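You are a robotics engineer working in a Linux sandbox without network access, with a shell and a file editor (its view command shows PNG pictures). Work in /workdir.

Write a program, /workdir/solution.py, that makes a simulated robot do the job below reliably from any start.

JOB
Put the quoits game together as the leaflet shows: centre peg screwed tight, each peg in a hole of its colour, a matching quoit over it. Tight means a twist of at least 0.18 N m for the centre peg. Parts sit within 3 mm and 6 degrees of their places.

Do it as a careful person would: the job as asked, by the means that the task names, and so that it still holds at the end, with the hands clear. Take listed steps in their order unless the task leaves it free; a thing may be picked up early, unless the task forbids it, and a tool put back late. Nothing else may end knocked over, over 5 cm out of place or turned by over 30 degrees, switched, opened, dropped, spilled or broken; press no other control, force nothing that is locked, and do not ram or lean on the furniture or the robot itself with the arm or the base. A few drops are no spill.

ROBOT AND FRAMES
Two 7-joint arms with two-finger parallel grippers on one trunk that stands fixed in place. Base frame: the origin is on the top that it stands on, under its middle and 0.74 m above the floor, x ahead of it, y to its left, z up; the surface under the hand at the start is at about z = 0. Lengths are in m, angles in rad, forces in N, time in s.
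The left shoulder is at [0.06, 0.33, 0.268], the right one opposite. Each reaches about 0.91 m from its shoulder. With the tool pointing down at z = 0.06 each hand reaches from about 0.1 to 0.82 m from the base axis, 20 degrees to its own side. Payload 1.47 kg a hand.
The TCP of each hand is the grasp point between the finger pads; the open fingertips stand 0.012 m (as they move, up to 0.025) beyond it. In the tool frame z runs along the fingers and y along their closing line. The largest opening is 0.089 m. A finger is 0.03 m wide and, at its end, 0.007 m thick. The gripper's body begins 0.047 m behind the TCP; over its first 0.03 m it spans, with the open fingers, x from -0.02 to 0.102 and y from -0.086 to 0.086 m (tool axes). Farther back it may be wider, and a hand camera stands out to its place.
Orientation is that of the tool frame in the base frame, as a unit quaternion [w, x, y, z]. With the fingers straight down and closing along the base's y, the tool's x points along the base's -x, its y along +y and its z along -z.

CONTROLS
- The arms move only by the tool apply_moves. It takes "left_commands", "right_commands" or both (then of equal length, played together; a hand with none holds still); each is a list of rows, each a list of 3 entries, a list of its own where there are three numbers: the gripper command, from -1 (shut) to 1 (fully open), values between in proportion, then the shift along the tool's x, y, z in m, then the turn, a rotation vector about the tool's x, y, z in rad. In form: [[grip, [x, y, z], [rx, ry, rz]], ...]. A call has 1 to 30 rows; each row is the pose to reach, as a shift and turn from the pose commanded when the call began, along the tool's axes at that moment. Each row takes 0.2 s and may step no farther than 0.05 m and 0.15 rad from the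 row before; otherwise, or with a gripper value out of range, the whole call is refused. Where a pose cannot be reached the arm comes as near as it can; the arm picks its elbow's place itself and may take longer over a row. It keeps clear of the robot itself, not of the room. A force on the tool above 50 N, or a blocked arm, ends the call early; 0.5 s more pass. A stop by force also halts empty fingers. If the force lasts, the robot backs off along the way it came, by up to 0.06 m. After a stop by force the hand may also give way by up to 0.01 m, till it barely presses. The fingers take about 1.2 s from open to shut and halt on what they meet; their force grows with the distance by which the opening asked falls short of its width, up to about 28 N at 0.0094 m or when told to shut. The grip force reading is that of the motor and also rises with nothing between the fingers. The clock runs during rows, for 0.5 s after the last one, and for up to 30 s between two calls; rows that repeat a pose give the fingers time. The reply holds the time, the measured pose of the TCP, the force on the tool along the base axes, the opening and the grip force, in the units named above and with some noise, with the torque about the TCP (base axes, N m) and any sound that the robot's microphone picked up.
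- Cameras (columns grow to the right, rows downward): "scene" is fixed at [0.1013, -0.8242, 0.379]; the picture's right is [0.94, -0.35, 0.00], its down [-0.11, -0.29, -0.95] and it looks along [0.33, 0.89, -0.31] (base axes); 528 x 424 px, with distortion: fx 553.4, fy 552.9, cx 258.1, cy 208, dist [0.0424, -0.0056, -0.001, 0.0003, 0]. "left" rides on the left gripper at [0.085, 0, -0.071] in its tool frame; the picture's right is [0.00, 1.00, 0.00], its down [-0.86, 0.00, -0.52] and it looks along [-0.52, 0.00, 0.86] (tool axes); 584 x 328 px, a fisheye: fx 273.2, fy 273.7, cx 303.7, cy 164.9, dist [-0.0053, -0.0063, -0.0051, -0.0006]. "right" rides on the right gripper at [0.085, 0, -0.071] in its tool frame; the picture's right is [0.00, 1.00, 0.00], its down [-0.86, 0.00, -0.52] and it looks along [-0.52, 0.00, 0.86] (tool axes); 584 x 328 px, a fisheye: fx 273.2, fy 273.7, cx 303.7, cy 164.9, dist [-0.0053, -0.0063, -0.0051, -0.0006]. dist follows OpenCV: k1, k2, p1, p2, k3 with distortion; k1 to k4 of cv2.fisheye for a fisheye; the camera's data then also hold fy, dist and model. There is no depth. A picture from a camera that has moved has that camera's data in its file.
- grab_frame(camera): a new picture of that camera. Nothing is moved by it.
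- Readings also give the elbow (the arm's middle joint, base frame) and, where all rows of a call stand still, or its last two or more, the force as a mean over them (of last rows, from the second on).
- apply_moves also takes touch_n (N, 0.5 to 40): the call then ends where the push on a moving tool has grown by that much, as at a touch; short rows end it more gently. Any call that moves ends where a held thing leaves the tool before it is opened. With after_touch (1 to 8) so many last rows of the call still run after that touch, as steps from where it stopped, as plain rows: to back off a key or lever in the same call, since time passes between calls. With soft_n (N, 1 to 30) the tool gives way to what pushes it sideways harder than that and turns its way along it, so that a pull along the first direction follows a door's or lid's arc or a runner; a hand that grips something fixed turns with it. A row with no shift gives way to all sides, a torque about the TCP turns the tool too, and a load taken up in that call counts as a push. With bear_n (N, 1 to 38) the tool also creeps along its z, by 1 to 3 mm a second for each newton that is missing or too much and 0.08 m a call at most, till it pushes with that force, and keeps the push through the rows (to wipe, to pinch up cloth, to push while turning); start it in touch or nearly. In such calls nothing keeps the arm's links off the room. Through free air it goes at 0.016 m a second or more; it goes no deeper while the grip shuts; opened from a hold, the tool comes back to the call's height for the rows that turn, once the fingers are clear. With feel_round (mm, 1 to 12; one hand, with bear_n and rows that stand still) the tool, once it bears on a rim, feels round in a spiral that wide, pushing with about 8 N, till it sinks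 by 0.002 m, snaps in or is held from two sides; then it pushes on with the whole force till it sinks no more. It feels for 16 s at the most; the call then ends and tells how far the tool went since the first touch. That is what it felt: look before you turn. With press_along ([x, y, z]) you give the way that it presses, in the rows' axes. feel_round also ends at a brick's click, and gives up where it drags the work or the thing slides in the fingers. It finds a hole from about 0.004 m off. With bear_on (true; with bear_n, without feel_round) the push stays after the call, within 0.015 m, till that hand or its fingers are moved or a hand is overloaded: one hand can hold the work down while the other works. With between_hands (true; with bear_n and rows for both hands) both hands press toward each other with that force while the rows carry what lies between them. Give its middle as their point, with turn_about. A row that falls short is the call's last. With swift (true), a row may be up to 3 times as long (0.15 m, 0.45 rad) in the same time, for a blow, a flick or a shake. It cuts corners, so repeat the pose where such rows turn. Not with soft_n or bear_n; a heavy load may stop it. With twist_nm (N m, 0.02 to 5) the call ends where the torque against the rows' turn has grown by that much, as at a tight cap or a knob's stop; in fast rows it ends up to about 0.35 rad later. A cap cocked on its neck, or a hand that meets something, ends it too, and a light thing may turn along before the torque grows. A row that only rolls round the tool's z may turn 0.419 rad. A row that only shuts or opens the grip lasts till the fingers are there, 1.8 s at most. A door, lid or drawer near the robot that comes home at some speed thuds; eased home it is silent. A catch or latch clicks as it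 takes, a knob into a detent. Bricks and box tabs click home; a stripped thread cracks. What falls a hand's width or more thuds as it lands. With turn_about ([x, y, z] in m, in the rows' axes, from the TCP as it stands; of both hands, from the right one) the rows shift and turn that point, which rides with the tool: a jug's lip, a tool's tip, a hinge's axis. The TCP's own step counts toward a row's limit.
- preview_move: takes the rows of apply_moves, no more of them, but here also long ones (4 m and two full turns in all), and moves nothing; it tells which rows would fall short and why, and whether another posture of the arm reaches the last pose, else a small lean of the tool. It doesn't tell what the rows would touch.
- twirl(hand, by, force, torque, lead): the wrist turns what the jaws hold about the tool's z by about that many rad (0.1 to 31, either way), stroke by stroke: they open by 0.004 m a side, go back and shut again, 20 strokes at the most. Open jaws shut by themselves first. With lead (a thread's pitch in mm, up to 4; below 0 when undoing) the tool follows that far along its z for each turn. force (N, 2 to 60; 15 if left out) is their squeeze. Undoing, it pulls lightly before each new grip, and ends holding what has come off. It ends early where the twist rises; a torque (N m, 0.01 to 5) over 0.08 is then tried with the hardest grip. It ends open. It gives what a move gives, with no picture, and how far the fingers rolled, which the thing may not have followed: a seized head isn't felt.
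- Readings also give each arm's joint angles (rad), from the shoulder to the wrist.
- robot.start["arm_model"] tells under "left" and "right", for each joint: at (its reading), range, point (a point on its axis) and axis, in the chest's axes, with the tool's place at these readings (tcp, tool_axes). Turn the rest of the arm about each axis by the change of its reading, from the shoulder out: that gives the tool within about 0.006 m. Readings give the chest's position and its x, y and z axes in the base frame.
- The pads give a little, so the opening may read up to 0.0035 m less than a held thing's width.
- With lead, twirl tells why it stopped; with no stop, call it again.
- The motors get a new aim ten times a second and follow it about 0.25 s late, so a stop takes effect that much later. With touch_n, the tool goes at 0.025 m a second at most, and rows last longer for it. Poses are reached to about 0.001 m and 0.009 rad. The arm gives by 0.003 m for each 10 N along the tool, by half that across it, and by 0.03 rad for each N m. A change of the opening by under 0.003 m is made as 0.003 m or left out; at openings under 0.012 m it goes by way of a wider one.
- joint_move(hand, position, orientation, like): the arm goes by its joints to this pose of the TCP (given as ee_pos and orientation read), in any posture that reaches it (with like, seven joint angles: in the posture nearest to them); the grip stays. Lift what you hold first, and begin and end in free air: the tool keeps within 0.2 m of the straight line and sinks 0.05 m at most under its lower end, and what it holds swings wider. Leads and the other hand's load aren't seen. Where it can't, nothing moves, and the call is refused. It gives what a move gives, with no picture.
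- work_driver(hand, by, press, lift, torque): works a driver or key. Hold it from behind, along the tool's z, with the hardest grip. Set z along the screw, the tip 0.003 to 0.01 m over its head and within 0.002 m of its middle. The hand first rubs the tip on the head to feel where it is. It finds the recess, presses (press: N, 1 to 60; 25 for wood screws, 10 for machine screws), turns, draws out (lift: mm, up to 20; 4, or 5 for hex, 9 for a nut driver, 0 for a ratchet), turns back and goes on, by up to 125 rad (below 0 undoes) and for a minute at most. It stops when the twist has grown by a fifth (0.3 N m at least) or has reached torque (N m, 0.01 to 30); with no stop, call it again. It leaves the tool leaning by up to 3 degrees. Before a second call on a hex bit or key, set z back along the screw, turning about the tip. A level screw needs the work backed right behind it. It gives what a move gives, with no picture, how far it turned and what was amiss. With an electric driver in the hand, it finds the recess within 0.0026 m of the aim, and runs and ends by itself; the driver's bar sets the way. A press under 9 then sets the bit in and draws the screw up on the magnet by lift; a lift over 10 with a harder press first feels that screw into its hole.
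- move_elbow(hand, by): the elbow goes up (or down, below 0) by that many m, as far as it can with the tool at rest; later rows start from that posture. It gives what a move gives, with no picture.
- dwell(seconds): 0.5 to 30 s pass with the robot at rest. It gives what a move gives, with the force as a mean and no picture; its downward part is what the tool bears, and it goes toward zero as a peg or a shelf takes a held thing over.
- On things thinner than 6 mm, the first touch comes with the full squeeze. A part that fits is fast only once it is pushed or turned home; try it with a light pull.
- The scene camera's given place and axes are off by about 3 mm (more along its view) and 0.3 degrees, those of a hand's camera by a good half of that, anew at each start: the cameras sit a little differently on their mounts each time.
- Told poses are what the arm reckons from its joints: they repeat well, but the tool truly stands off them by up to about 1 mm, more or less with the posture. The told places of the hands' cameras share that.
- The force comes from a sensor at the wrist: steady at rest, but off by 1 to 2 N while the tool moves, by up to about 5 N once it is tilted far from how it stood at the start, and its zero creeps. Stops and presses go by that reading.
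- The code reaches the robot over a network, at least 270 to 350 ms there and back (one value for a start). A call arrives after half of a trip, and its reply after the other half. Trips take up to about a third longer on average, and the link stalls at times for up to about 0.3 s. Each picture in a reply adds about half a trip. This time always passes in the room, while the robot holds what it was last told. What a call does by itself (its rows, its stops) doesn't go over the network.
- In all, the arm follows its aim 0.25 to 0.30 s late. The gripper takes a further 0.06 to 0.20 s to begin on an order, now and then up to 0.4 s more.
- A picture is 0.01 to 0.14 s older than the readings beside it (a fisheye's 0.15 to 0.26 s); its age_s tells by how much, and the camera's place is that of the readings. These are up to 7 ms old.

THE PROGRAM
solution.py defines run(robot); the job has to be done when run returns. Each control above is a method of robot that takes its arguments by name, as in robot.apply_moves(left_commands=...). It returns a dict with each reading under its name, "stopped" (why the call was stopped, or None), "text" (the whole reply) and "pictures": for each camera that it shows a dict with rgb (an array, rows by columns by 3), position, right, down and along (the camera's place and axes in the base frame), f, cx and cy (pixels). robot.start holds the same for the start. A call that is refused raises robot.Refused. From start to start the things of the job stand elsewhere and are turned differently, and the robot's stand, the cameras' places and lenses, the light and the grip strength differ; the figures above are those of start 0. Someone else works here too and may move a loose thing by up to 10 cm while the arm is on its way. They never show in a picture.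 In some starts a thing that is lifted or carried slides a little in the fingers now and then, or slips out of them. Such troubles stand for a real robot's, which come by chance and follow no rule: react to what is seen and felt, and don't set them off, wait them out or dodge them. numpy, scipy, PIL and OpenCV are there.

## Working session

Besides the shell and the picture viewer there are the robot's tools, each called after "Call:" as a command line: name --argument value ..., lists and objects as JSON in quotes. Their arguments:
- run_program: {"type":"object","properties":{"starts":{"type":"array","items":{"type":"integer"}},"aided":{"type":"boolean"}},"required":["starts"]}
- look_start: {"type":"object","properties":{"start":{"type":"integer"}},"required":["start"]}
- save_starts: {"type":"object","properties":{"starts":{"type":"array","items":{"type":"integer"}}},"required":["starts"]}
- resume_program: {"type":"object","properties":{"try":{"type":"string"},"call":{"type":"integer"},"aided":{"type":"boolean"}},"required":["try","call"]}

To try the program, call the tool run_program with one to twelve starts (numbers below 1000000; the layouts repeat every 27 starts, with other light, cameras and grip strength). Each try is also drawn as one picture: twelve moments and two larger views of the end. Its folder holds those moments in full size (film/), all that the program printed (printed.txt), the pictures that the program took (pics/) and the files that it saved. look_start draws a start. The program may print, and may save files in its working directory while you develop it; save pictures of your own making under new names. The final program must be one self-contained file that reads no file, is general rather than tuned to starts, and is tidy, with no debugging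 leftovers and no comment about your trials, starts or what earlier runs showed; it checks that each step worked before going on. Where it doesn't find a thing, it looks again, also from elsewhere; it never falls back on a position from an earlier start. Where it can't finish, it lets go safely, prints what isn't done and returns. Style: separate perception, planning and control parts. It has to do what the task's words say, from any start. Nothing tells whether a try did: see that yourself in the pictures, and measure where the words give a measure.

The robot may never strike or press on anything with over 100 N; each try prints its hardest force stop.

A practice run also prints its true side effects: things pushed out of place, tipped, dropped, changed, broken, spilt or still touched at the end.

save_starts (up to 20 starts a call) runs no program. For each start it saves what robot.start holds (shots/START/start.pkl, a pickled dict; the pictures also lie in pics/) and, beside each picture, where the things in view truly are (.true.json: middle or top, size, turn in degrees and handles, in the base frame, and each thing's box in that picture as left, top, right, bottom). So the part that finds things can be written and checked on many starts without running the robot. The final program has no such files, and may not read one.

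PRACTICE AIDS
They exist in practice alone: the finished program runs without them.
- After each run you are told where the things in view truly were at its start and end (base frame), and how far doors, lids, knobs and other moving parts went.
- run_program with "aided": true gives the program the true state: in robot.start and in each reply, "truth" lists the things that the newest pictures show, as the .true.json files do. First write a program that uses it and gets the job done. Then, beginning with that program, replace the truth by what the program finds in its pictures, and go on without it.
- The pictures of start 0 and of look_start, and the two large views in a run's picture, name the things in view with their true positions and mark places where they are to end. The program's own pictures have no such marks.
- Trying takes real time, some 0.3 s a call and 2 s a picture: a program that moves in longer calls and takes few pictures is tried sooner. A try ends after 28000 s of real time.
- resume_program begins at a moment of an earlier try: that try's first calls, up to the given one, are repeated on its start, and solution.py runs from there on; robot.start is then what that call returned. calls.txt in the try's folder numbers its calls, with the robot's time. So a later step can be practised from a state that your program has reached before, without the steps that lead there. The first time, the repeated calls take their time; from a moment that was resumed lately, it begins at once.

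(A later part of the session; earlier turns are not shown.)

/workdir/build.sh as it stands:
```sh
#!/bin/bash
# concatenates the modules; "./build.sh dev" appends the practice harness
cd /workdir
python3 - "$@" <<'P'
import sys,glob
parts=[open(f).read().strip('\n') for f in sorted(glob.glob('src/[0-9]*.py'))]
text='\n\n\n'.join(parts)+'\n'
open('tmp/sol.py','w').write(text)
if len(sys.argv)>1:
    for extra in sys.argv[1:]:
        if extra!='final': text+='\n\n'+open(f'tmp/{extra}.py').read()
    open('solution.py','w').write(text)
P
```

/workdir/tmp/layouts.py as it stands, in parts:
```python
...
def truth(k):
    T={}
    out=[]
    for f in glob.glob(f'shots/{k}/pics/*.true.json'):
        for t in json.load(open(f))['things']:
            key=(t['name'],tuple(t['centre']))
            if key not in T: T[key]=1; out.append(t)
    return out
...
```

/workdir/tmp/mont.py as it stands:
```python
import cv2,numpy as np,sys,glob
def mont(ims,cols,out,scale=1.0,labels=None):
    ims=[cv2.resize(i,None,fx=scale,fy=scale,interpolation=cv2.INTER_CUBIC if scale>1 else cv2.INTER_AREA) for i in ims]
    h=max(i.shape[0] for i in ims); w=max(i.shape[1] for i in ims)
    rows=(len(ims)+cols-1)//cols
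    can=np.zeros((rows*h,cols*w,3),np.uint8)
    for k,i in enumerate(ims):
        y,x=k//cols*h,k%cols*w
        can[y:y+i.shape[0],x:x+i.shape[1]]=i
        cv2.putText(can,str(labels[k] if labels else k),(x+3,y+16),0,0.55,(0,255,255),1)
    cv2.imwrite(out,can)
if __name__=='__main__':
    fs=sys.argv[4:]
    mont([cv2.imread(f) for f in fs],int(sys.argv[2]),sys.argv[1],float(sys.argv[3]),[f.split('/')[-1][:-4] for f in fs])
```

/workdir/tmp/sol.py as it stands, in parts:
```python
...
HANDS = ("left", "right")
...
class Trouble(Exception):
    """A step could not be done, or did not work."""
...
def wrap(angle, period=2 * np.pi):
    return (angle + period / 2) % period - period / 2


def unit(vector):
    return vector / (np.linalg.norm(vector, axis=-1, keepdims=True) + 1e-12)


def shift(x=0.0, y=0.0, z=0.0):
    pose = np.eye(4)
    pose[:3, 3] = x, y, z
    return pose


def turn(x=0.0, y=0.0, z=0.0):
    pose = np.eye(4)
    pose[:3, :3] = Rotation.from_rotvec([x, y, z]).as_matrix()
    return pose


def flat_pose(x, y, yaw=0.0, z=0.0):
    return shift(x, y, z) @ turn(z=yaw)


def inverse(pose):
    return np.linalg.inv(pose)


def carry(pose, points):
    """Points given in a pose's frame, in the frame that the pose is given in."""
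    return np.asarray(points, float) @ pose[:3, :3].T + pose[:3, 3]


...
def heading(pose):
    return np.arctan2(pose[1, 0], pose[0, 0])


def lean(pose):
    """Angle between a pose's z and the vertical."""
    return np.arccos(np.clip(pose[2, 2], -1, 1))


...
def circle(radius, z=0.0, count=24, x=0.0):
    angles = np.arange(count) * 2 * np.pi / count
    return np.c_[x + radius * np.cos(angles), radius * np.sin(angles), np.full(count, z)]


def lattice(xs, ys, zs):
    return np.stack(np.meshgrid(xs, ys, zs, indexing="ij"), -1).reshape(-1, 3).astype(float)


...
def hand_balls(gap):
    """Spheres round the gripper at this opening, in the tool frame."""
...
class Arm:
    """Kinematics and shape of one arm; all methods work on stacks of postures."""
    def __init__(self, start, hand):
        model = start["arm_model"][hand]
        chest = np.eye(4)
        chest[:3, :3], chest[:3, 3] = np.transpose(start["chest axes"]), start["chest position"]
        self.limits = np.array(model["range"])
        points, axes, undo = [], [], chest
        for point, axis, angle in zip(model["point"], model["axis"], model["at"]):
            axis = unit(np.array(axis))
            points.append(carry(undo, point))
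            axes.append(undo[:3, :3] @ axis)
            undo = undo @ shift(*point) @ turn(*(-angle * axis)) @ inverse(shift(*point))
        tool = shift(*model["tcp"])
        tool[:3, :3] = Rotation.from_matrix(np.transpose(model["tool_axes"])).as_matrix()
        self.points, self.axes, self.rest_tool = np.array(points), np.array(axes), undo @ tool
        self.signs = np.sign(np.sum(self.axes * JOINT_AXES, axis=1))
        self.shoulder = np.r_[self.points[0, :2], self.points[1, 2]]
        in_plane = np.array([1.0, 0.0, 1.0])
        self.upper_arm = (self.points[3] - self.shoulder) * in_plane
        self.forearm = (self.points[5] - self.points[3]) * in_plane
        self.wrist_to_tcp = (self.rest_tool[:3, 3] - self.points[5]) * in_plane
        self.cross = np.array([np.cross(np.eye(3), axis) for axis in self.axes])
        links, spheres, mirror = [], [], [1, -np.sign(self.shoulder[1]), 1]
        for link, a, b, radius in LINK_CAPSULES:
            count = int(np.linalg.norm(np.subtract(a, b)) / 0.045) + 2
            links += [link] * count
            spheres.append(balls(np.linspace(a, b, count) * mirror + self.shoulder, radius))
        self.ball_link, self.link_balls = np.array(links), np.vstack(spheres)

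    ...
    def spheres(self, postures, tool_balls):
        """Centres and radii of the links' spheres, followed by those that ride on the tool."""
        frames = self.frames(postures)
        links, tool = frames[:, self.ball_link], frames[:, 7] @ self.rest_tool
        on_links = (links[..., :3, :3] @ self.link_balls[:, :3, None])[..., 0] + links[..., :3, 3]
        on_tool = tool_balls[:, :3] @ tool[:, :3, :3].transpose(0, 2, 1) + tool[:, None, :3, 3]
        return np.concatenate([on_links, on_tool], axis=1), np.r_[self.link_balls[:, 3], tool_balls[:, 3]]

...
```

View /workdir/tmp/a.jpg

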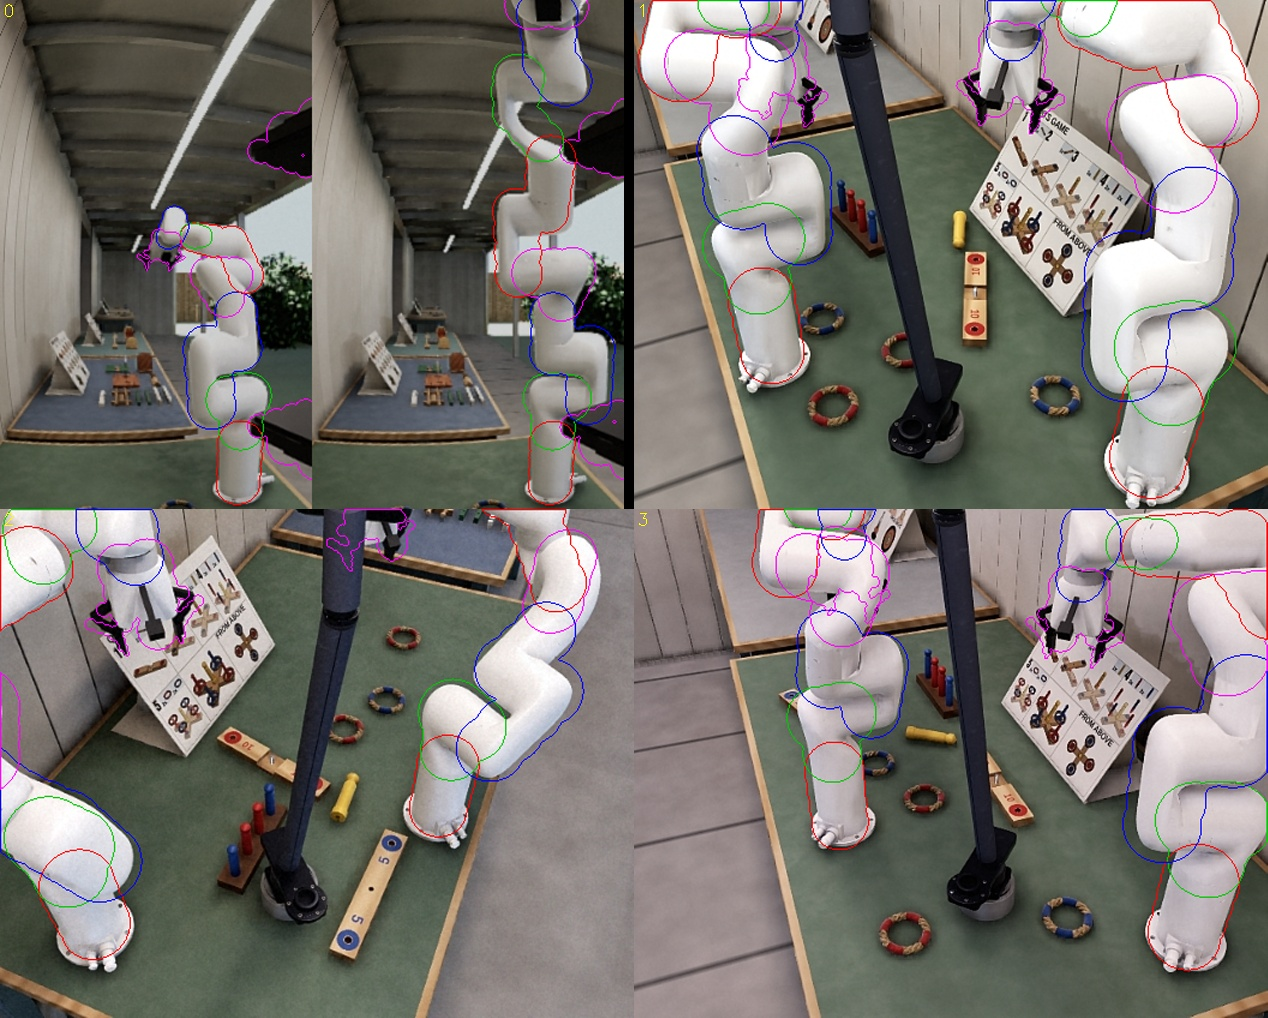

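```bash
cd /workdir; cat > src/20_parts.py <<'E'
# ---- The game ---------------------------------------------------------------
# A bar's, a quoit's and the holder's frame lies in the middle of its underside, x along
# its length. A peg's frame lies in its lower end, z toward its head.

BAR = (0.270, 0.045, 0.020)
HOLE_OFFSET, DISC_RADIUS, HOLE_RADIUS = 0.1084, 0.019, 0.0065
STUD_TOP = 0.032
HOLDER = (0.200, 0.050, 0.022)
LEAFLET = (0.420, 0.193, 0.265)
QUOIT_RADIUS, QUOIT_TUBE = 0.036, 0.007
PEG_LENGTH, PEG_RADIUS, TENON_LENGTH, TENON_RADIUS = 0.096, 0.009, 0.015, 0.006
CENTRE_LENGTH, CENTRE_RADIUS, COLLAR_LENGTH, COLLAR_RADIUS = 0.117, 0.013, 0.018, 0.015
PEG_FOOT = HOLDER[2] - TENON_LENGTH


@dataclass
class Solid:
    """A box, or a cylinder about its z, with rounded edges."""
    pose: np.ndarray
    half: tuple
    rounding: float = 0.0
    cylinder: bool = False

    def distance(self, points):
        local = np.abs((points - self.pose[:3, 3]) @ self.pose[:3, :3])
        if self.cylinder:
            local[..., 0], local[..., 1] = np.hypot(local[..., 0], local[..., 1]), 0
        beyond = np.maximum(local - self.half, 0)
        return np.sqrt(np.einsum("...i,...i", beyond, beyond)) - self.rounding


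def block(pose, size):
    return Solid(pose @ shift(z=size[2] / 2), tuple(np.divide(size, 2)))


def post(pose, radius, length):
    return Solid(pose @ shift(z=length / 2), (radius, radius, length / 2), cylinder=True)


@dataclass(eq=False)
class Part:
    kind: str  # "bar", "quoit", "peg", "centre peg" or "holder"
    colour: str
    pose: np.ndarray = field(repr=False)

    @property
    def name(self):
        if self.kind == "bar":
            return "lower bar" if self.colour == "red" else "upper bar"
        return f"{self.colour} {self.kind}" if self.kind in ("quoit", "peg") else self.kind

    @property
    def is_rod(self):
        return self.kind in ("peg", "centre peg")

    @property
    def lying(self):
        return self.is_rod and lean(self.pose) > 0.8

    @property
    def rod(self):
        """Radius and length of a peg."""
        return (PEG_RADIUS, PEG_LENGTH) if self.kind == "peg" else (CENTRE_RADIUS, CENTRE_LENGTH)

    @property
    def middle(self):
        return carry(self.pose, [0, 0, self.rod[1] / 2 if self.is_rod else 0.01])

    def at(self, pose):
        return Part(self.kind, self.colour, pose)

    def solids(self):
        if self.kind == "bar":
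            stud = [post(self.pose, 0.004, STUD_TOP)] if self.colour == "red" else []
            return [block(self.pose, BAR)] + stud
        if self.kind == "holder":
            return [block(self.pose, HOLDER)]
        if self.kind == "quoit":
            return [Solid(self.pose @ shift(z=QUOIT_TUBE), (QUOIT_RADIUS, QUOIT_RADIUS, 0), QUOIT_TUBE, True)]
        return [post(self.pose, *self.rod)]

    def balls(self):
        """Spheres that fill the part, in its own frame."""
        if self.kind == "bar":
            return balls(lattice(np.linspace(-0.126, 0.126, 11), [-0.013, 0.013], [0.01]), 0.01)
        if self.kind == "quoit":
            return balls(circle(QUOIT_RADIUS, QUOIT_TUBE, 16), QUOIT_TUBE)
        radius, length = self.rod
        return balls(lattice([0], [0], np.linspace(radius, length - radius, 6)), radius)


def lying_pose(part, x=0.0, y=0.0, yaw=0.0):
    """A peg on the table with its middle at x, y and its head toward `yaw`."""
    radius, length = part.rod
    sag = (COLLAR_RADIUS - CENTRE_RADIUS) / 0.09 if part.kind == "centre peg" else 0.0
    return flat_pose(x, y, yaw, radius + sag * length / 2) @ turn(y=np.pi / 2 + sag) @ shift(z=-length / 2)


def mast_solids():
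    slope = -0.2
    return [post(shift(), 0.052, 0.045), post(shift(-0.02), 0.04, 0.09),
            block(shift(-0.0175, 0, 0.08), (0.19, 0.06, 0.035)),
            post(shift(-0.015, 0, 0.1) @ turn(y=slope), 0.022, 0.45),
            post(shift(-0.015, 0, 0.1) @ turn(y=slope) @ shift(z=0.42), 0.03, 0.45),
            block(shift(-0.17, 0, 0.88), (0.24, 0.26, 0.25))]


def foot_solids(arm):
    """An arm's flange and its cable plugs."""
    x, y, _ = arm.shoulder
    return [post(shift(x, y), 0.065, 0.012), block(shift(x - 0.07, y), (0.06, 0.05, 0.06))]


@dataclass
class Room:
    """The table, whose frame has its y toward the wall, and the leaflet, which faces away from its y."""
    table: np.ndarray
    half_size: np.ndarray
    leaflet: np.ndarray

    def solids(self):
        width, depth, height = LEAFLET
        face = self.leaflet @ shift(z=height / 2) @ turn(x=np.arctan2(height, depth))
        return [block(self.table @ shift(0, self.half_size[1] + 0.26, -0.5), (6.0, 0.5, 3.0)),
                Solid(face, (width / 2, np.hypot(depth, height) / 2, 0.002), 0.012),
                block(self.leaflet @ shift(y=depth / 4), (width + 0.02, depth / 2, height / 2)),
                block(self.leaflet, (width + 0.02, depth, 0.005))]

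    def inset(self, points):
        """How far points lie inside the table's edge."""
        local = carry(inverse(self.table), points)[..., :2]
        return np.min(self.half_size - np.abs(local), axis=-1)
E
cat > src/30_view.py <<'E'
# =============================================================================
# PERCEPTION
# =============================================================================

# ---- Pictures ---------------------------------------------------------------

COLOURS = ("red", "blue", "yellow", "wood", "brown", "mat", "pale")


def ramp(value, low, high):
    return np.clip((value - low) / (high - low), 0, 1)


def colour_shares(rgb):
    """How much each pixel has of each of COLOURS. The green mat serves as the white balance."""
    log = np.log(cv2.GaussianBlur(rgb.astype(np.float32), (0, 0), 0.6) + 8)
    red, blue, light = log[..., 0] - log[..., 1], log[..., 2] - log[..., 1], log.mean(axis=-1)
    green = (red + blue < -0.15) & (red < 0.08) & (blue < 0.1) & (blue > -0.6) & (light > 3.6)
    mat = [np.median(c[green]) for c in (red, blue, light)] if green.mean() > 0.03 else (-0.08, -0.18, 4.7)
    red, blue, light = red - mat[0], blue - mat[1], light - mat[2]
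    lit = ramp(light, -2.2, -1.7)
    is_red = ramp(red + np.minimum(blue, 0), 0.55, 0.8)
    is_blue = ramp(blue - 0.5 * np.maximum(red, 0), 0.28, 0.48) * lit
    is_yellow = ramp(-blue - red, -0.02, 0.1) * ramp(-blue, 0.2, 0.3)
    is_wood = ramp(red - blue, 0.12, 0.22) * ramp(red, 0.09, 0.16) * (1 - is_red) * (1 - is_yellow)
    is_brown = is_wood * ramp(red, 0.3, 0.42) * ramp(-light, -0.1, 0.15)
    is_mat = (1 - ramp(np.hypot(red, blue), 0.08, 0.15)) * lit * ramp(-light, -0.6, -0.4)
    is_pale = (1 - ramp(np.hypot(red - 0.12, blue - 0.16), 0.1, 0.2)) * ramp(light, -0.3, 0.1)
    return np.stack([is_red, is_blue, is_yellow, is_wood, is_brown, is_mat, is_pale], axis=-1).astype(np.float32)


def pixels_at(image, uv):
    """Bilinear samples of an image at any array of pixel positions."""
    flat = uv.reshape(-1, 2).astype(np.float32)
    padded = np.resize(flat, (-(-len(flat) // 1024), 1024, 2))
    image = image.reshape(image.shape[:2] + (-1,))
    values = [cv2.remap(image[..., k:k + 4], padded, None, cv2.INTER_LINEAR).reshape(padded.size // 2, -1)
              for k in range(0, image.shape[2], 4)]
    return np.hstack(values)[:len(flat)].reshape(uv.shape[:-1] + (-1,))


class View:
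    """A picture with its camera. `mount` corrects the camera's given pose."""

    def __init__(self, picture, mount=np.eye(4)):
        self.rgb = np.asarray(picture["rgb"], np.float32)
        self.given = shift(*picture["position"])
        axes = np.transpose([picture["right"], picture["down"], picture["along"]])
        self.given[:3, :3] = Rotation.from_matrix(axes).as_matrix()
        self.pose = self.given @ mount
        self.focal = np.array([picture["f"], picture.get("fy", picture["f"])])
        self.centre = np.array([picture["cx"], picture["cy"]])
        self.fisheye = picture.get("model") == "fisheye"
        self.dist = list(picture.get("dist", [0.0] * 5))
        self.shares = colour_shares(self.rgb)
        rows, columns = np.indices(self.rgb.shape[:2])
        self.offsets = (np.stack([columns, rows], axis=-1) - self.centre) / self.focal
        self.usable = (np.linalg.norm(self.offsets, axis=-1) < 1.0).astype(np.float32)
        self.usable[[0, -1]] = self.usable[:, [0, -1]] = 0

    @property
    def eye(self):
        return self.pose[:3, 3]

    def project(self, points, pose=None):
        pose = self.pose if pose is None else pose
        x, y, z = np.moveaxis((points - pose[:3, 3]) @ pose[:3, :3], -1, 0)
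        if self.fisheye:
            k1, k2, k3, k4 = self.dist
            radius = np.hypot(x, y) + 1e-9
            angle = np.minimum(np.arctan2(radius, z), 1.4)
            a2 = angle * angle
            scale = angle * (1 + a2 * (k1 + a2 * (k2 + a2 * (k3 + a2 * k4)))) / radius
            u, v = x * scale, y * scale
        else:
            k1, k2, p1, p2, k3 = self.dist
            z = np.maximum(z, 1e-6)
            x, y = np.clip(x / z, -1.2, 1.2), np.clip(y / z, -1.2, 1.2)
            r2 = x * x + y * y
            scale = 1 + r2 * (k1 + r2 * (k2 + r2 * k3))
            u, v = x * scale + 2 * p1 * x * y + p2 * (r2 + 2 * x * x), y * scale + p1 * (r2 + 2 * y * y) + 2 * p2 * x * y
        return np.stack([u, v], axis=-1) * self.focal + self.centre

    def hide(self, centres, radii):
        """Marks the pixels that these spheres cover as unusable."""
        offsets = self.offsets[1::3, 1::3]
        size = np.linalg.norm(offsets, axis=-1, keepdims=True)
        angle = size if self.fisheye else np.arctan(size)
        rays = np.concatenate([unit(offsets) * np.sin(angle), np.cos(angle)], axis=-1) @ self.pose[:3, :3].T
        distance = np.linalg.norm(centres - self.eye, axis=1)
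        seen = distance > 1.6 * radii
        covered = (rays @ unit(centres[seen] - self.eye).T > np.sqrt(1 - (radii[seen] / distance[seen]) ** 2)).any(axis=-1)
        self.usable *= 1 - cv2.resize(covered.astype(np.float32), self.usable.shape[::-1])

    def sees(self, points):
        return pixels_at(self.usable, self.project(points))[..., 0] > 0.5

    def sample(self, points):
        """Colour shares at points, and a weight that grows with the picture's detail there."""
        uv = self.project(points)
        distance = np.linalg.norm(points - self.eye, axis=-1)
        detail = (self.eye[2] / distance ** 3) ** 1.5 * (1.0 if self.fisheye else 2.0)
        return pixels_at(self.shares, uv), detail * (pixels_at(self.usable, uv)[..., 0] > 0.5)


def blend(views, points):
    """Weighted mean of what several views show at points, and the summed weight."""
    total, weight = 0.0, 0.0
    for view in views:
        shares, detail = view.sample(points)
        total, weight = total + shares * detail[..., None], weight + detail
    return total / (weight[..., None] + 1e-9), weight


class ColourMap:
    """What several views show on a few level sheets over a square of the table."""
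    HEIGHTS = np.array([0.0, 0.01, 0.02, 0.04, 0.065, 0.09, 0.12, 0.15])

    def __init__(self, views, centre, half_size, cell):
        self.views, self.cell = views, cell
        self.xs, self.ys = (np.arange(c - half_size, c + half_size, cell) for c in centre[:2])
        self.sheets = {}

    def sheet(self, index):
        if index not in self.sheets:
            points = lattice(self.xs, self.ys, [self.HEIGHTS[index]]).reshape(len(self.xs), len(self.ys), 3)
            shares, weight = blend(self.views, points)
            self.sheets[index] = np.dstack([shares, weight]).astype(np.float32)
        return self.sheets[index]

    def sample(self, points):
        level = np.searchsorted((self.HEIGHTS[1:] + self.HEIGHTS[:-1]) / 2, points[..., 2])
        uv = (points[..., [1, 0]] - [self.ys[0], self.xs[0]]) / self.cell
        values = np.zeros(points.shape[:-1] + (len(COLOURS) + 1,), np.float32)
        for index in np.unique(level):
            values[level == index] = pixels_at(self.sheet(index), uv[level == index])
        return values[..., :-1], values[..., -1]

    def places(self, colour, height, least=0.35):
        """Where a sheet shows a colour."""
        sheet = self.sheet(int(np.argmin(np.abs(self.HEIGHTS - height))))
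        i, j = np.nonzero(sheet[..., COLOURS.index(colour)] > least)
        return np.c_[self.xs[i], self.ys[j]]
E
cat > src/40_search.py <<'E'
# ---- Search for parts -------------------------------------------------------

@dataclass
class Patch:
    """Points on or round a part, and the colours that they have to show (or, below zero, must not)."""
    points: np.ndarray
    colours: dict
    floor: float = 0.0  # the score when the colours are wrong
    unseen: float = 0.0  # the score when the patch is hidden

    def score(self, source, poses):
        shares, weight = source.sample(self.points @ poses[:, :3, :3].transpose(0, 2, 1) + poses[:, None, :3, 3])
        gains = np.array([self.colours.get(colour, 0.0) for colour in COLOURS], np.float32)
        seen = weight > 0.05
        mean = np.sum(shares @ gains * seen, axis=1) / np.maximum(seen.sum(axis=1), 1) + (gains.min() < 0)
        return np.where(seen.mean(axis=1) > 0.4, self.floor + (1 - self.floor) * np.clip(mean, 0, 1), self.unseen)


def patches_of(part):
    """What a part looks like where it lies or stands on its own."""
    own, other = {part.colour: 1.0}, {part.colour: -1.0}
    if part.kind == "bar":
        discs = [circle(0.0135, BAR[2], 8, side * HOLE_OFFSET) for side in (1, -1)]
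        top = lattice([-0.085, -0.065, -0.04, 0.04, 0.065, 0.085], [-0.016, 0.016], [BAR[2]])
        return [Patch(np.vstack(discs), own), Patch(discs[0], own, unseen=0.8), Patch(discs[1], own, unseen=0.8),
                Patch(top, {"wood": 1.0}), Patch(top * [1, 2.2, 1], {"wood": -1.0}, 0.3, 0.8)]
    if part.kind == "holder":
        top = lattice(np.linspace(-0.092, 0.092, 9), [-0.017, 0.017], [HOLDER[2]])
        ends = lattice([-0.112, 0.112], [-0.012, 0.012], [HOLDER[2]])
        return [Patch(top, {"brown": 1.0, "red": 0.6, "blue": 0.6}), Patch(top, {"brown": 2.0}),
                Patch(top * [1, 2.2, 1], {"brown": -1.0}, 0.3, 0.8), Patch(ends, {"brown": -1.0}, 0.5, 0.8)]
    if part.kind == "quoit":
        ring = circle(QUOIT_RADIUS, 0.01)
        return [Patch(ring, {part.colour: 2.5}), Patch(ring, {part.colour: 1.0, "wood": 1.0}),
                Patch(circle(0.017, 0.01, 8), {"mat": 1.0}), Patch(circle(0.051, 0.01, 12), other, 0.3, 0.8)]
    radius, length = part.rod
    if part.lying:
        start = 0.022 if part.kind == "peg" else 0.006
        shaft = lattice([0], [-0.4 * radius, 0.4 * radius], np.linspace(start, length - 0.007, 8))
        foot = {"wood": 1.0} if part.kind == "peg" else own
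        return [Patch(shaft, own), Patch(shaft[[0, 7, 8, 15]], own), Patch(lattice([0], [0], [0.005, 0.009]), foot, 0.4),
                Patch(shaft * [1, 4.6, 1], {"mat": 1.0}, 0.1, 0.6), Patch(lattice([0], [0], [-0.008, length + 0.01]), other, 0.3, 0.7)]
    heights = ColourMap.HEIGHTS - (PEG_FOOT if part.kind == "peg" else 0.0)
    on = [Patch(circle(0.5 * radius, z, 4), own) for z in heights[3:6]]
    above = heights[6 if part.kind == "peg" else 7]
    return on + [Patch(circle(radius + 0.009, heights[4], 8), other, 0.3), Patch(circle(0.002, above, 3), other, 0.5, 0.8)]


def likeness(source, part, poses):
    """From 0 to 1: how well the part, at each of the poses, explains what a view or a colour map shows."""
    scores, alive = np.ones(len(poses)), np.arange(len(poses))
    for patch in patches_of(part):
        if len(alive):
            scores[alive] *= patch.score(source, poses[alive])
            alive = alive[scores[alive] > 0.03]
    return scores


def flat_poses(places, yaws, local=np.eye(4)):
    """`local` turned by each of the yaws and moved to each of the places."""
    poses = np.tile([turn(z=yaw) @ local for yaw in yaws], (len(places), 1, 1, 1))
    poses[..., :2, 3] += np.asarray(places)[:, None, :2]
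    return poses.reshape(-1, 4, 4)


def search(colour_map, part, least=0.2):
    """The places at which the map shows a part like this one, as (score, part), the best first."""
    if part.kind == "bar":
        height, turns, local = BAR[2], 60, shift(-HOLE_OFFSET, 0.0135)
    elif part.kind == "holder":
        height, turns, local = HOLDER[2], 36, shift(y=0.017)
    elif part.kind == "quoit":
        height, turns, local = 0.01, 12, shift(QUOIT_RADIUS)
    elif part.lying:
        height, turns, local = 0.01, 24, lying_pose(part)
    else:
        height, turns, local = 0.065, 1, shift(z=PEG_FOOT if part.kind == "peg" else 0.0)
    places = colour_map.places(part.colour, height)
    if turns > 1 and len(places):
        places = places[np.unique(np.round(places / 0.006), axis=0, return_index=True)[1]]
    if not len(places):
        return []
    poses = flat_poses(places, np.arange(turns) * 2 * np.pi / turns, local)
    scores = likeness(colour_map, part, poses)
    middles = poses[:, :2, :3] @ carry(inverse(part.pose), part.middle) + poses[:, :2, 3]
    found = []
    while scores.max() > least / 2 and len(found) < 8:
        best = np.argmax(scores)
        found.append(sharpen(colour_map, part.at(poses[best]), turning=turns > 12))
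        scores[np.linalg.norm(middles - middles[best], axis=1) < (0.025 if turns == 1 else 0.06)] = 0
    return sorted([item for item in found if item[0] > least], key=lambda item: -item[0])


def sharpen(source, part, turning):
    """Moves a part to the middle of the nearby poses that fit best."""
    for step in (0.003, 0.0015):
        moves = lattice(step * np.arange(-2, 3), step * np.arange(-2, 3), 8 * step * np.arange(-2, 3) if turning else [0])
        centred = shift(*-part.middle[:2]) @ part.pose
        poses = np.array([flat_pose(*move) @ centred for move in moves + [*part.middle[:2], 0]])
        scores = likeness(source, part, poses)
        move = np.average(moves, axis=0, weights=(scores / (scores.max() + 1e-9)) ** 8 + 1e-12)
        part = part.at(flat_pose(*(move + [*part.middle[:2], 0])) @ centred)
    return scores.max(), part


# ---- Search for the table and the leaflet -----------------------------------

def find_table(colour_map):
    """Pose and half size of the rectangle round the mat on which the robot stands."""
    sheet = colour_map.sheet(0)
    mat = ndimage.binary_opening(sheet[..., COLOURS.index("mat")] > 0.6, iterations=3)
    labels, count = ndimage.label(mat)
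    places = lattice(colour_map.xs, colour_map.ys, [0]).reshape(*mat.shape, 3)
    close = np.linalg.norm(places - [0.2, 0, 0], axis=-1) < 0.4
    if not (mat & close).any():
        raise Trouble("the table is not in view")
    mat = labels == np.argmax(np.bincount(labels[mat & close], minlength=count + 1))
    rim = places[ndimage.binary_dilation(mat, iterations=5) & (sheet[..., COLOURS.index("wood")] > 0.4)]

    def straightness(yaw):
        cells = np.round((carry(turn(z=-yaw), rim)[:, :2] + 3) / (2 * colour_map.cell)).astype(int)
        return sum(np.sum(np.bincount(cells[:, axis]) ** 3.0) for axis in (0, 1))

    frame = turn(z=max(np.radians(np.arange(0, 90, 0.5)), key=straightness))
    low, high = np.percentile(carry(frame.T, places[mat])[:, :2], [0.2, 99.8], axis=0)
    return frame @ shift(*(low + high) / 2), (high - low) / 2


def leaflet_likeness(views, poses):
    """The leaflet's face is pale and hides the mat from every view; mat shows close round its foot."""
    width, depth, height = LEAFLET

    def on_face(xs, rises):
        return lattice(xs, [0], rises) @ [[1, 0, 0], [0, 1, 0], [0, depth, height]] - [0, depth / 2, 0]

    def most(points, colour):
        points = points @ poses[:, :3, :3].transpose(0, 2, 1) + poses[:, None, :3, 3]
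        samples = [view.sample(points) for view in views]
        return np.max([shares[..., COLOURS.index(colour)] * (weight > 0.1) for shares, weight in samples], axis=0).mean(axis=1)

    across, inner, outer = np.linspace(-0.2, 0.2, 7), width / 2 - 0.008, width / 2 + 0.012
    foot, sides = on_face(across, [0.025]), on_face([-inner, inner], [0.05, 0.15, 0.3])
    return ((1 - most(foot, "mat")) * most(foot, "pale") * (1 - most(sides, "mat")) * (0.3 + 0.7 * most(sides, "pale"))
            * most(lattice(across, [-depth / 2 - 0.012], [0]), "mat")
            * (0.3 + 0.7 * most(on_face([-outer, outer], [0.05, 0.15, 0.3]), "mat")))


def find_room(colour_map):
    """The leaflet stands with its back to the wall, along one of the table's sides."""
    table, half_size = find_table(colour_map)
    best = (0.0, None)
    for quarter in range(4):
        frame, half = table @ turn(z=quarter * np.pi / 2), np.roll(half_size, quarter)
        places = lattice(np.arange(0.15 - half[0], half[0] - 0.15, 0.02), half[1] - np.arange(0.06, 0.24, 0.012), [0])
        poses = frame @ flat_poses(places, np.radians([-8, -4, 0, 4, 8]))
        if len(poses):
            leaflet = poses[np.argmax(leaflet_likeness(colour_map.views, poses))]
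            steps = np.arange(-3, 4)
            poses = leaflet @ flat_poses(lattice(0.005 * steps, 0.003 * steps, [0]), 0.015 * steps)
            scores = leaflet_likeness(colour_map.views, poses)
            if scores.max() > best[0]:
                best = (scores.max(), Room(frame, half, poses[np.argmax(scores)]))
    if best[0] < 0.15:
        raise Trouble("the leaflet is not in view")
    return best[1]
E
./build.sh; cat > tmp/t2.py <<'E'
import sys,pickle,time; sys.path.insert(0,'tmp')
from sol import *
from layouts import truth
from mont import mont
st0=pickle.load(open('shots/0/start.pkl','rb')); arms={h:Arm(st0,h) for h in HANDS}
MAST=np.vstack([balls([[0,0,.02]],.055),balls(lattice([-.09,-.05,0,.05],[0],[.09]),.035),balls(np.linspace([-.015,0,.1],[-.19,0,1.],30),.025)])
def mkview(st,p,mount=np.eye(4)):
    v=View(p,mount)
    for h in HANDS:
        C,r=arms[h].spheres(st[h+'_joint angles'],hand_balls(st[h+'_finger_gap'])); v.hide(C[0],r)
    v.hide(MAST[:,:3],MAST[:,3]); return v
PAL=np.array([[0,0,255],[255,0,0],[0,255,255],[120,180,220],[-100,-140,-120],[60,130,60],[220,220,220]])
def show(sh): return np.clip(sh[...,:7]@PAL,0,255).astype(np.uint8)
if __name__=='__main__':
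  ims=[]
  for s in (3,5,7,8,11,15,16,20,21,23):
    L=pickle.load(open(f'runs/010_start{s}/log.pkl','rb')); t0=time.time()
    views=[mkview(st,p) for c,st,p in L]; t1=time.time()
    cm=ColourMap(views,(0.25,0),0.95,0.004); room=find_room(cm); t2=time.time()
    T=truth(s); out=[]
    lf=[t for t in T if t['name']=='leaflet']
    print(s,'table',np.degrees(heading(room.table)).round(1),room.half_size.round(3),'leaf',[(((room.leaflet[:2,3]-t['centre'][:2])*1000).round(),round(wrap(np.degrees(heading(room.leaflet))-t['yaw'],180),1)) for t in lf])
    for p in [Part('bar','red',shift()),Part('bar','blue',shift()),Part('holder','brown',shift()),Part('quoit','red',shift()),Part('quoit','blue',shift()),Part('peg','red',shift()),Part('peg','blue',shift()),Part('centre peg','yellow',turn(y=1.5)),Part('peg','red',turn(y=1.5)),Part('peg','blue',turn(y=1.5)),Part('centre peg','yellow',shift())]:
        f=search(cm,p,0.1); tt=[t for t in T if t['name'].endswith(p.name)]
        out.append(p.name[:7]+':'+' '.join('%.2f/%.0f'%(sc,min([np.linalg.norm(q.middle[:2]-t['centre'][:2]) for t in tt]+[9.999])*1000) for sc,q in f))
    print('   ',' | '.join(out),'t',np.round([t1-t0,t2-t1,time.time()-t2],1))
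    im=show(cm.sheet(0)).copy(); P=lambda X:((X[:,[1,0]]-[cm.ys[0],cm.xs[0]])/cm.cell).astype(np.int32)
    sq=np.array([[1,1,0],[1,-1,0],[-1,-1,0],[-1,1,0]])
    cv2.polylines(im,[P(carry(room.table,sq*[*room.half_size,0])),P(carry(room.leaflet,sq*[.21,.0965,0]))],True,(255,0,255),1); ims.append(im[::-1,::-1])
  mont(ims,4,'tmp/a.jpg',0.85)
E
python3 tmp/t2.py
```

```text
3 table -90.0 [0.672 0.41 ] leaf []
    lower b:0.43/2 | upper b:0.29/1 | holder:0.89/0 0.53/71 0.51/819 0.51/61 0.48/458 0.40/551 0.38/428 0.37/510 | red quo:0.99/1 0.96/2 0.14/504 0.13/505 | blue qu:0.96/0 0.87/1 | red peg:0.68/6 0.57/4 | blue pe:0.75/0 0.73/6 | centre :0.59/5 0.15/67 0.15/54 | red peg:0.12/537 | blue pe: | centre :0.12/39 0.12/59 t [0.4 1.6 3.5]
5 table -135.0 [0.679 0.406] leaf [(array([ 2., -4.]), np.float64(0.9))]
    lower b:0.63/1 | upper b:0.45/0 | holder:0.85/3 0.55/56 0.54/915 0.52/62 0.44/581 0.42/940 0.42/591 0.37/561 | red quo:0.63/1 0.38/3 0.12/420 | blue qu:0.62/1 0.49/3 0.11/190 | red peg:0.72/5 0.66/5 0.45/9 0.40/10 0.37/527 0.11/250 0.11/248 | blue pe:0.69/2 0.67/4 0.34/12 | centre :0.57/5 0.15/69 0.15/55 | red peg: | blue pe: | centre :0.19/41 0.14/61 t [0.3 1.5 3.4]
7 table -90.0 [0.678 0.41 ] leaf [(array([0., 2.]), np.float64(-0.3))]
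    lower b:0.31/2 0.18/205 0.16/132 0.13/248 0.12/74 | upper b:0.38/3 | holder:0.84/4 0.55/73 0.53/1097 0.50/70 0.39/1067 0.39/1042 0.36/1024 0.35/365 | red quo:1.00/1 0.96/3 0.18/501 0.14/509 0.10/453 | blue qu:0.93/2 0.79/4 0.16/292 0.14/486 0.13/320 0.11/492 | red peg:0.71/2 0.57/5 0.51/9 | blue pe:0.71/2 0.49/4 0.41/10 | centre :0.77/4 0.17/53 | red peg:0.12/490 0.11/30 | blue pe:0.15/30 0.11/399 | centre :0.23/73 0.17/41 0.14/30 t [0.3 1.5 3.5]
8 table -45.0 [0.676 0.406] leaf [(array([ 6., -6.]), np.float64(-0.3))]
    lower b:0.73/0 0.13/179 0.12/211 | upper b:0.34/3 0.12/66 | holder:0.80/4 0.60/70 0.53/541 0.51/68 0.46/507 0.39/414 0.38/436 0.35/588 | red quo:0.98/2 0.96/3 0.35/398 0.20/337 | blue qu:0.92/4 0.90/1 0.26/576 0.15/444 0.15/388 0.14/622 | red peg:0.73/2 0.72/7 0.33/9 0.33/28 0.11/385 | blue pe:0.79/5 0.69/8 | centre :0.58/3 0.15/57 | red peg:0.16/35 0.16/38 0.13/657 | blue pe:0.17/53 0.16/53 0.13/636 | centre : t [0.3 1.6 3.3]
11 table -0.5 [0.645 0.407] leaf [(array([6., 7.]), np.float64(-1.6))]
    lower b:0.34/3 | upper b:0.51/1 | holder:0.77/0 0.49/538 0.44/60 0.42/70 0.40/573 0.40/456 0.39/489 0.38/434 | red quo:0.82/2 0.56/3 0.16/380 0.12/357 | blue qu:0.50/2 0.39/2 | red peg:0.70/2 0.64/2 0.16/324 | blue pe:0.70/3 0.62/1 | centre :0.89/4 0.17/54 | red peg: | blue pe: | centre :0.24/31 0.18/3 0.17/21 0.17/47 t [0.3 1.5 3.3]
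15 table -89.5 [0.68  0.409] leaf [(array([12.,  9.]), np.float64(1.2))]
    lower b:0.36/2 0.12/184 0.12/156 | upper b:0.23/2 0.15/92 | holder:0.89/573 0.83/540 0.82/491 0.81/4 0.81/505 0.74/491 0.67/500 0.64/517 | red quo:0.90/4 0.81/6 0.13/508 0.11/418 0.10/235 | blue qu:0.83/3 0.69/4 0.15/385 0.10/68 | red peg:0.67/5 0.54/13 0.47/3 0.21/12 | blue pe:0.76/1 0.31/9 0.26/401 0.19/6 | centre :0.84/0 0.17/57 0.16/63 | red peg:0.11/512 0.10/542 | blue pe: | centre :0.15/64 t [0.3 1.6 3.5]
16 table 45.5 [0.671 0.408] leaf []
    lower b:0.58/1 0.16/61 0.12/325 | upper b:0.73/0 | holder:0.74/9999 0.61/9999 0.54/9999 0.53/9999 0.48/9999 0.48/9999 0.47/9999 0.43/9999 | red quo:0.88/1 0.84/2 0.27/402 0.18/411 0.16/386 0.11/459 | blue qu:0.81/3 0.77/1 | red peg:0.63/3 0.37/1 0.24/15 0.18/15 | blue pe:0.71/3 0.37/8 0.18/17 | centre :0.73/3 0.14/60 0.14/55 | red peg:0.22/115 | blue pe: | centre : t [0.3 1.6 3.5]
20 table -135.5 [0.674 0.4  ] leaf [(array([  2., -10.]), np.float64(1.2))]
    lower b:0.60/1 | upper b:0.51/1 | holder:0.73/9999 0.60/9999 0.52/9999 0.50/9999 0.47/9999 0.45/9999 0.43/9999 0.42/9999 | red quo:0.82/3 0.71/4 0.18/458 | blue qu:0.78/3 0.42/5 0.12/523 0.10/581 0.10/736 | red peg:0.68/1 0.46/5 0.42/8 0.24/20 0.13/387 0.11/833 | blue pe:0.76/0 0.57/2 0.12/337 | centre :0.92/2 0.17/56 0.17/60 | red peg: | blue pe:0.12/39 0.12/39 | centre :0.24/36 0.20/3 0.18/26 0.18/466 0.12/902 t [0.3 1.5 3.8]
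21 table -90.0 [0.676 0.406] leaf [(array([7., 2.]), np.float64(-1.7))]
    lower b:0.65/1 0.16/215 | upper b:0.63/1 | holder:0.90/3 0.72/1001 0.69/998 0.55/1008 0.54/1050 0.53/64 0.50/73 0.49/1002 | red quo:0.99/2 0.88/4 0.11/192 0.10/255 | blue qu:0.87/4 0.69/4 | red peg:0.63/1 0.60/2 0.15/315 0.14/276 0.13/373 | blue pe:0.69/1 0.48/1 | centre :0.82/3 0.28/1288 0.18/54 0.16/66 | red peg: | blue pe: | centre :0.16/48 0.16/163 0.13/17 0.11/8 t [0.3 1.5 3.6]
23 table -90.0 [0.676 0.406] leaf [(array([-2.,  4.]), np.float64(-0.0))]
    lower b:0.29/53 0.26/143 | upper b:0.55/1 | holder:0.81/525 0.77/2 0.73/485 0.72/485 0.67/423 0.67/446 0.64/1096 0.57/519 | red quo:0.95/3 0.87/4 0.14/522 0.13/532 0.12/249 | blue qu:0.91/1 0.53/3 0.11/384 | red peg:0.63/2 0.60/2 0.16/464 | blue pe:0.65/2 0.65/3 0.38/1231 0.33/1198 0.32/1387 0.26/1329 0.25/1301 0.22/1354 | centre :0.84/5 0.18/57 0.16/65 | red peg:0.11/526 | blue pe:0.16/1264 0.15/1345 | centre : t [0.3 1.6 3.7]
```

View /workdir/tmp/a.jpg

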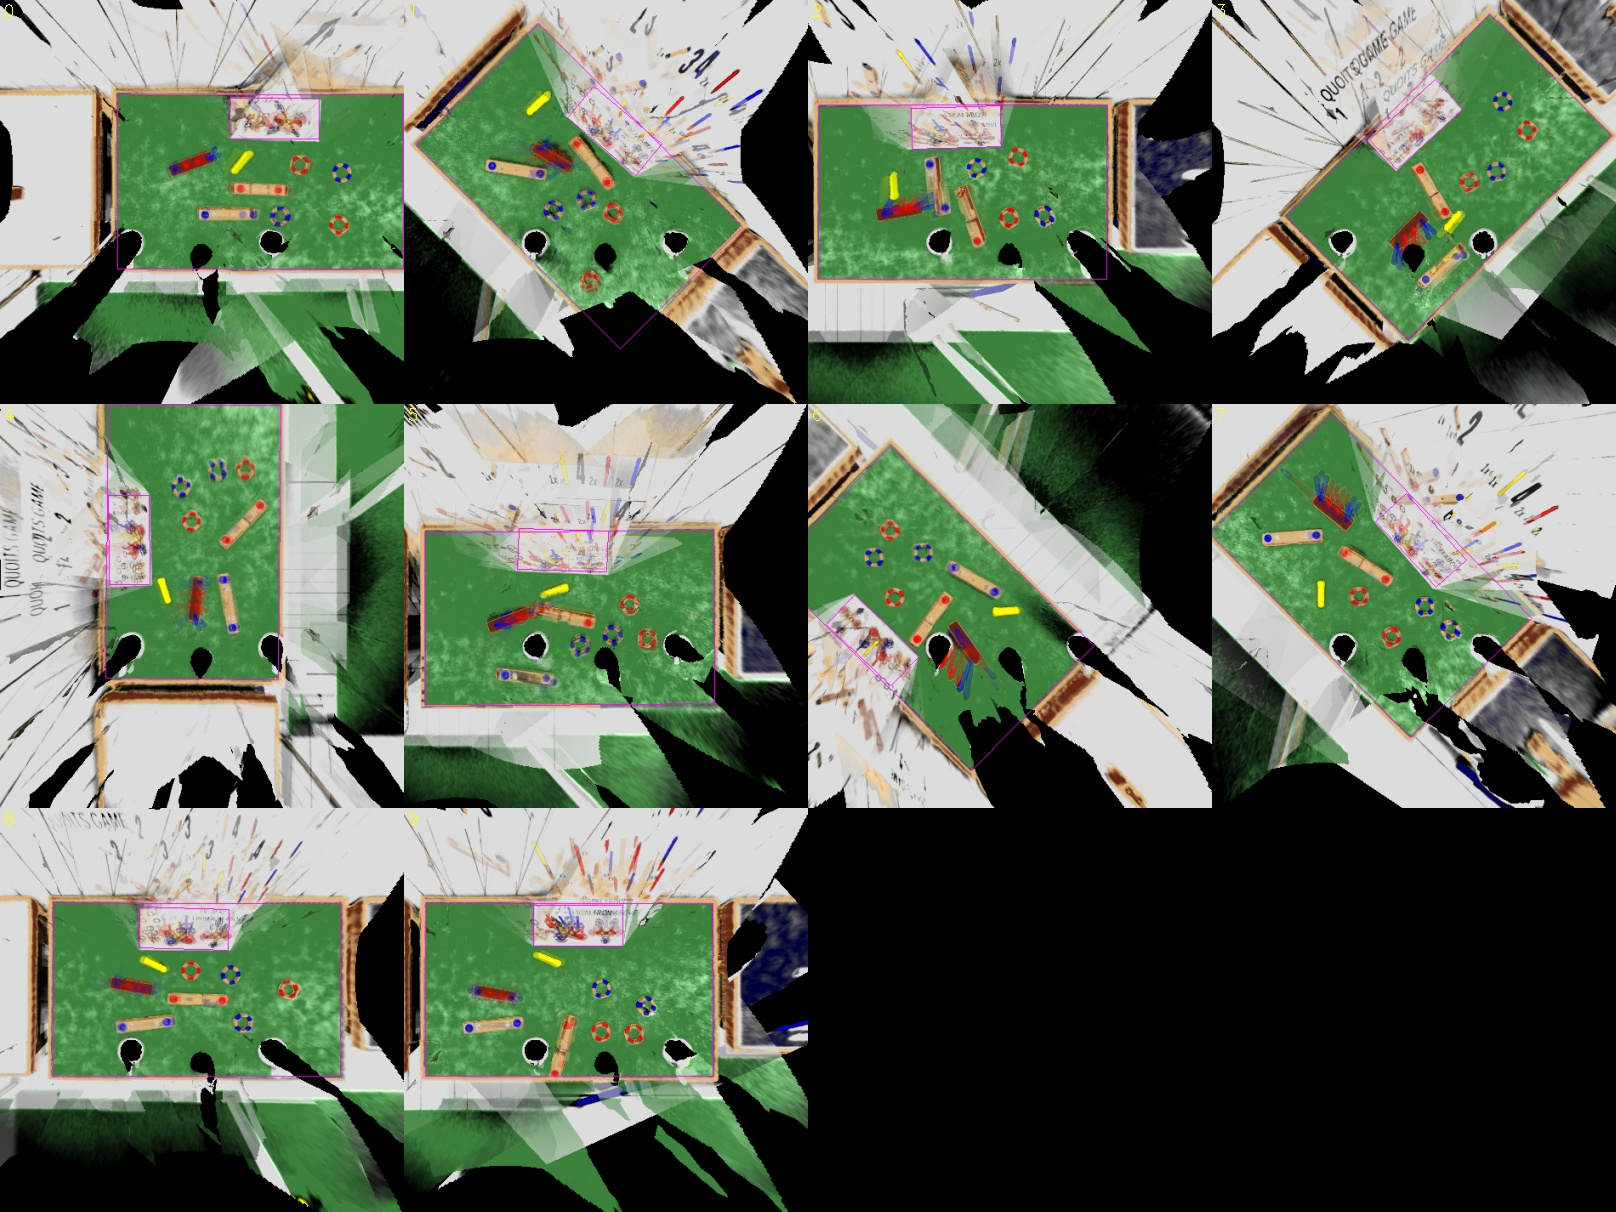

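```bash
cd /workdir; cat > tmp/p2.py <<'E'
import pickle,sys,numpy as np,cv2
sys.path.insert(0,'tmp')
from mont import mont
ims=[];lab=[]
for f in ('006','008','009'):
    L=pickle.load(open(f'runs/{f}_start0/log.pkl','rb'))
    print(f,[(i,e[0][0],e[3] if len(e)>3 else '') for i,e in enumerate(L)])
for f,I in (('008',(6,10,19)),('009',(3,12,15))):
    L=pickle.load(open(f'runs/{f}_start0/log.pkl','rb'))
    for i in I: ims.append(L[i][2]['rgb'][70:328,170:440,::-1]); lab.append(f+' '+str(i))
mont(ims,3,'tmp/a.jpg',2,lab)
E
python3 tmp/p2.py
```

```text
006 [(0, 'r', 'lower bar'), (1, 'r', 'lower bar'), (2, 'l', 'upper bar'), (3, 'l', 'upper bar'), (4, 'l', 'lower bar'), (5, 'l', 'bar touch'), (6, 'l', 'upper bar'), (7, 'l', 'lower bar'), (8, 'l', 'cpeg hover'), (9, 'l', 'centre peg'), (10, 'l', 'centre peg'), (11, 'l', 'centre peg'), (12, 'l', 'standing'), (13, 'l', 'around'), (14, 'l', 'centre peg'), (15, 'l', 'upper bar'), (16, 'l', 'centre peg'), (17, 'l', 'centre peg'), (18, 'l', 'centre peg'), (19, 'l', 'centre peg'), (20, 'l', 'upper bar'), (21, 'l', 'centre peg'), (22, 'l', 'upper bar'), (23, 'l', 'centre peg'), (24, 'l', 'upper bar')]
008 [(0, 'l', 'centre peg'), (1, 'l', 'upper bar'), (2, 'l', 'centre peg'), (3, 'l', 'upper bar'), (4, 'l', 'centre peg'), (5, 'l', 'upper bar'), (6, 'l', 'peg hover'), (7, 'l', 'peg around'), (8, 'l', 'peg holder'), (9, 'l', 'blue peg'), (10, 'l', 'blue peg'), (11, 'l', 'blue peg'), (12, 'l', 'blue peg'), (13, 'l', 'blue peg'), (14, 'l', 'blue peg'), (15, 'l', 'upper bar'), (16, 'l', 'peg hover'), (17, 'l', 'peg around'), (18, 'l', 'peg holder'), (19, 'l', 'red peg'), (20, 'l', 'red peg'), (21, 'l', 'red peg'), (22, 'l', 'red peg'), (23, 'l', 'red peg'), (24, 'l', 'red peg'), (25, 'l', 'red peg'), (26, 'l', 'upper bar')]
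009 [(0, 'r', 'lying'), (1, 'r', 'lying'), (2, 'r', 'quoit hover'), (3, 'r', 'blue quoit'), (4, 'r', 'blue quoit'), (5, 'r', 'blue quoit'), (6, 'r', 'blue quoit'), (7, 's', ''), (8, 'r', 'blue quoit'), (9, 'r', 'blue quoit'), (10, 'r', 'blue peg'), (11, 'r', 'quoit hover'), (12, 'r', 'blue quoit'), (13, 'r', 'blue quoit'), (14, 'r', 'blue quoit'), (15, 'r', 'blue quoit'), (16, 's', ''), (17, 'r', 'blue quoit'), (18, 'r', 'blue quoit'), (19, 'r', 'blue peg')]
```

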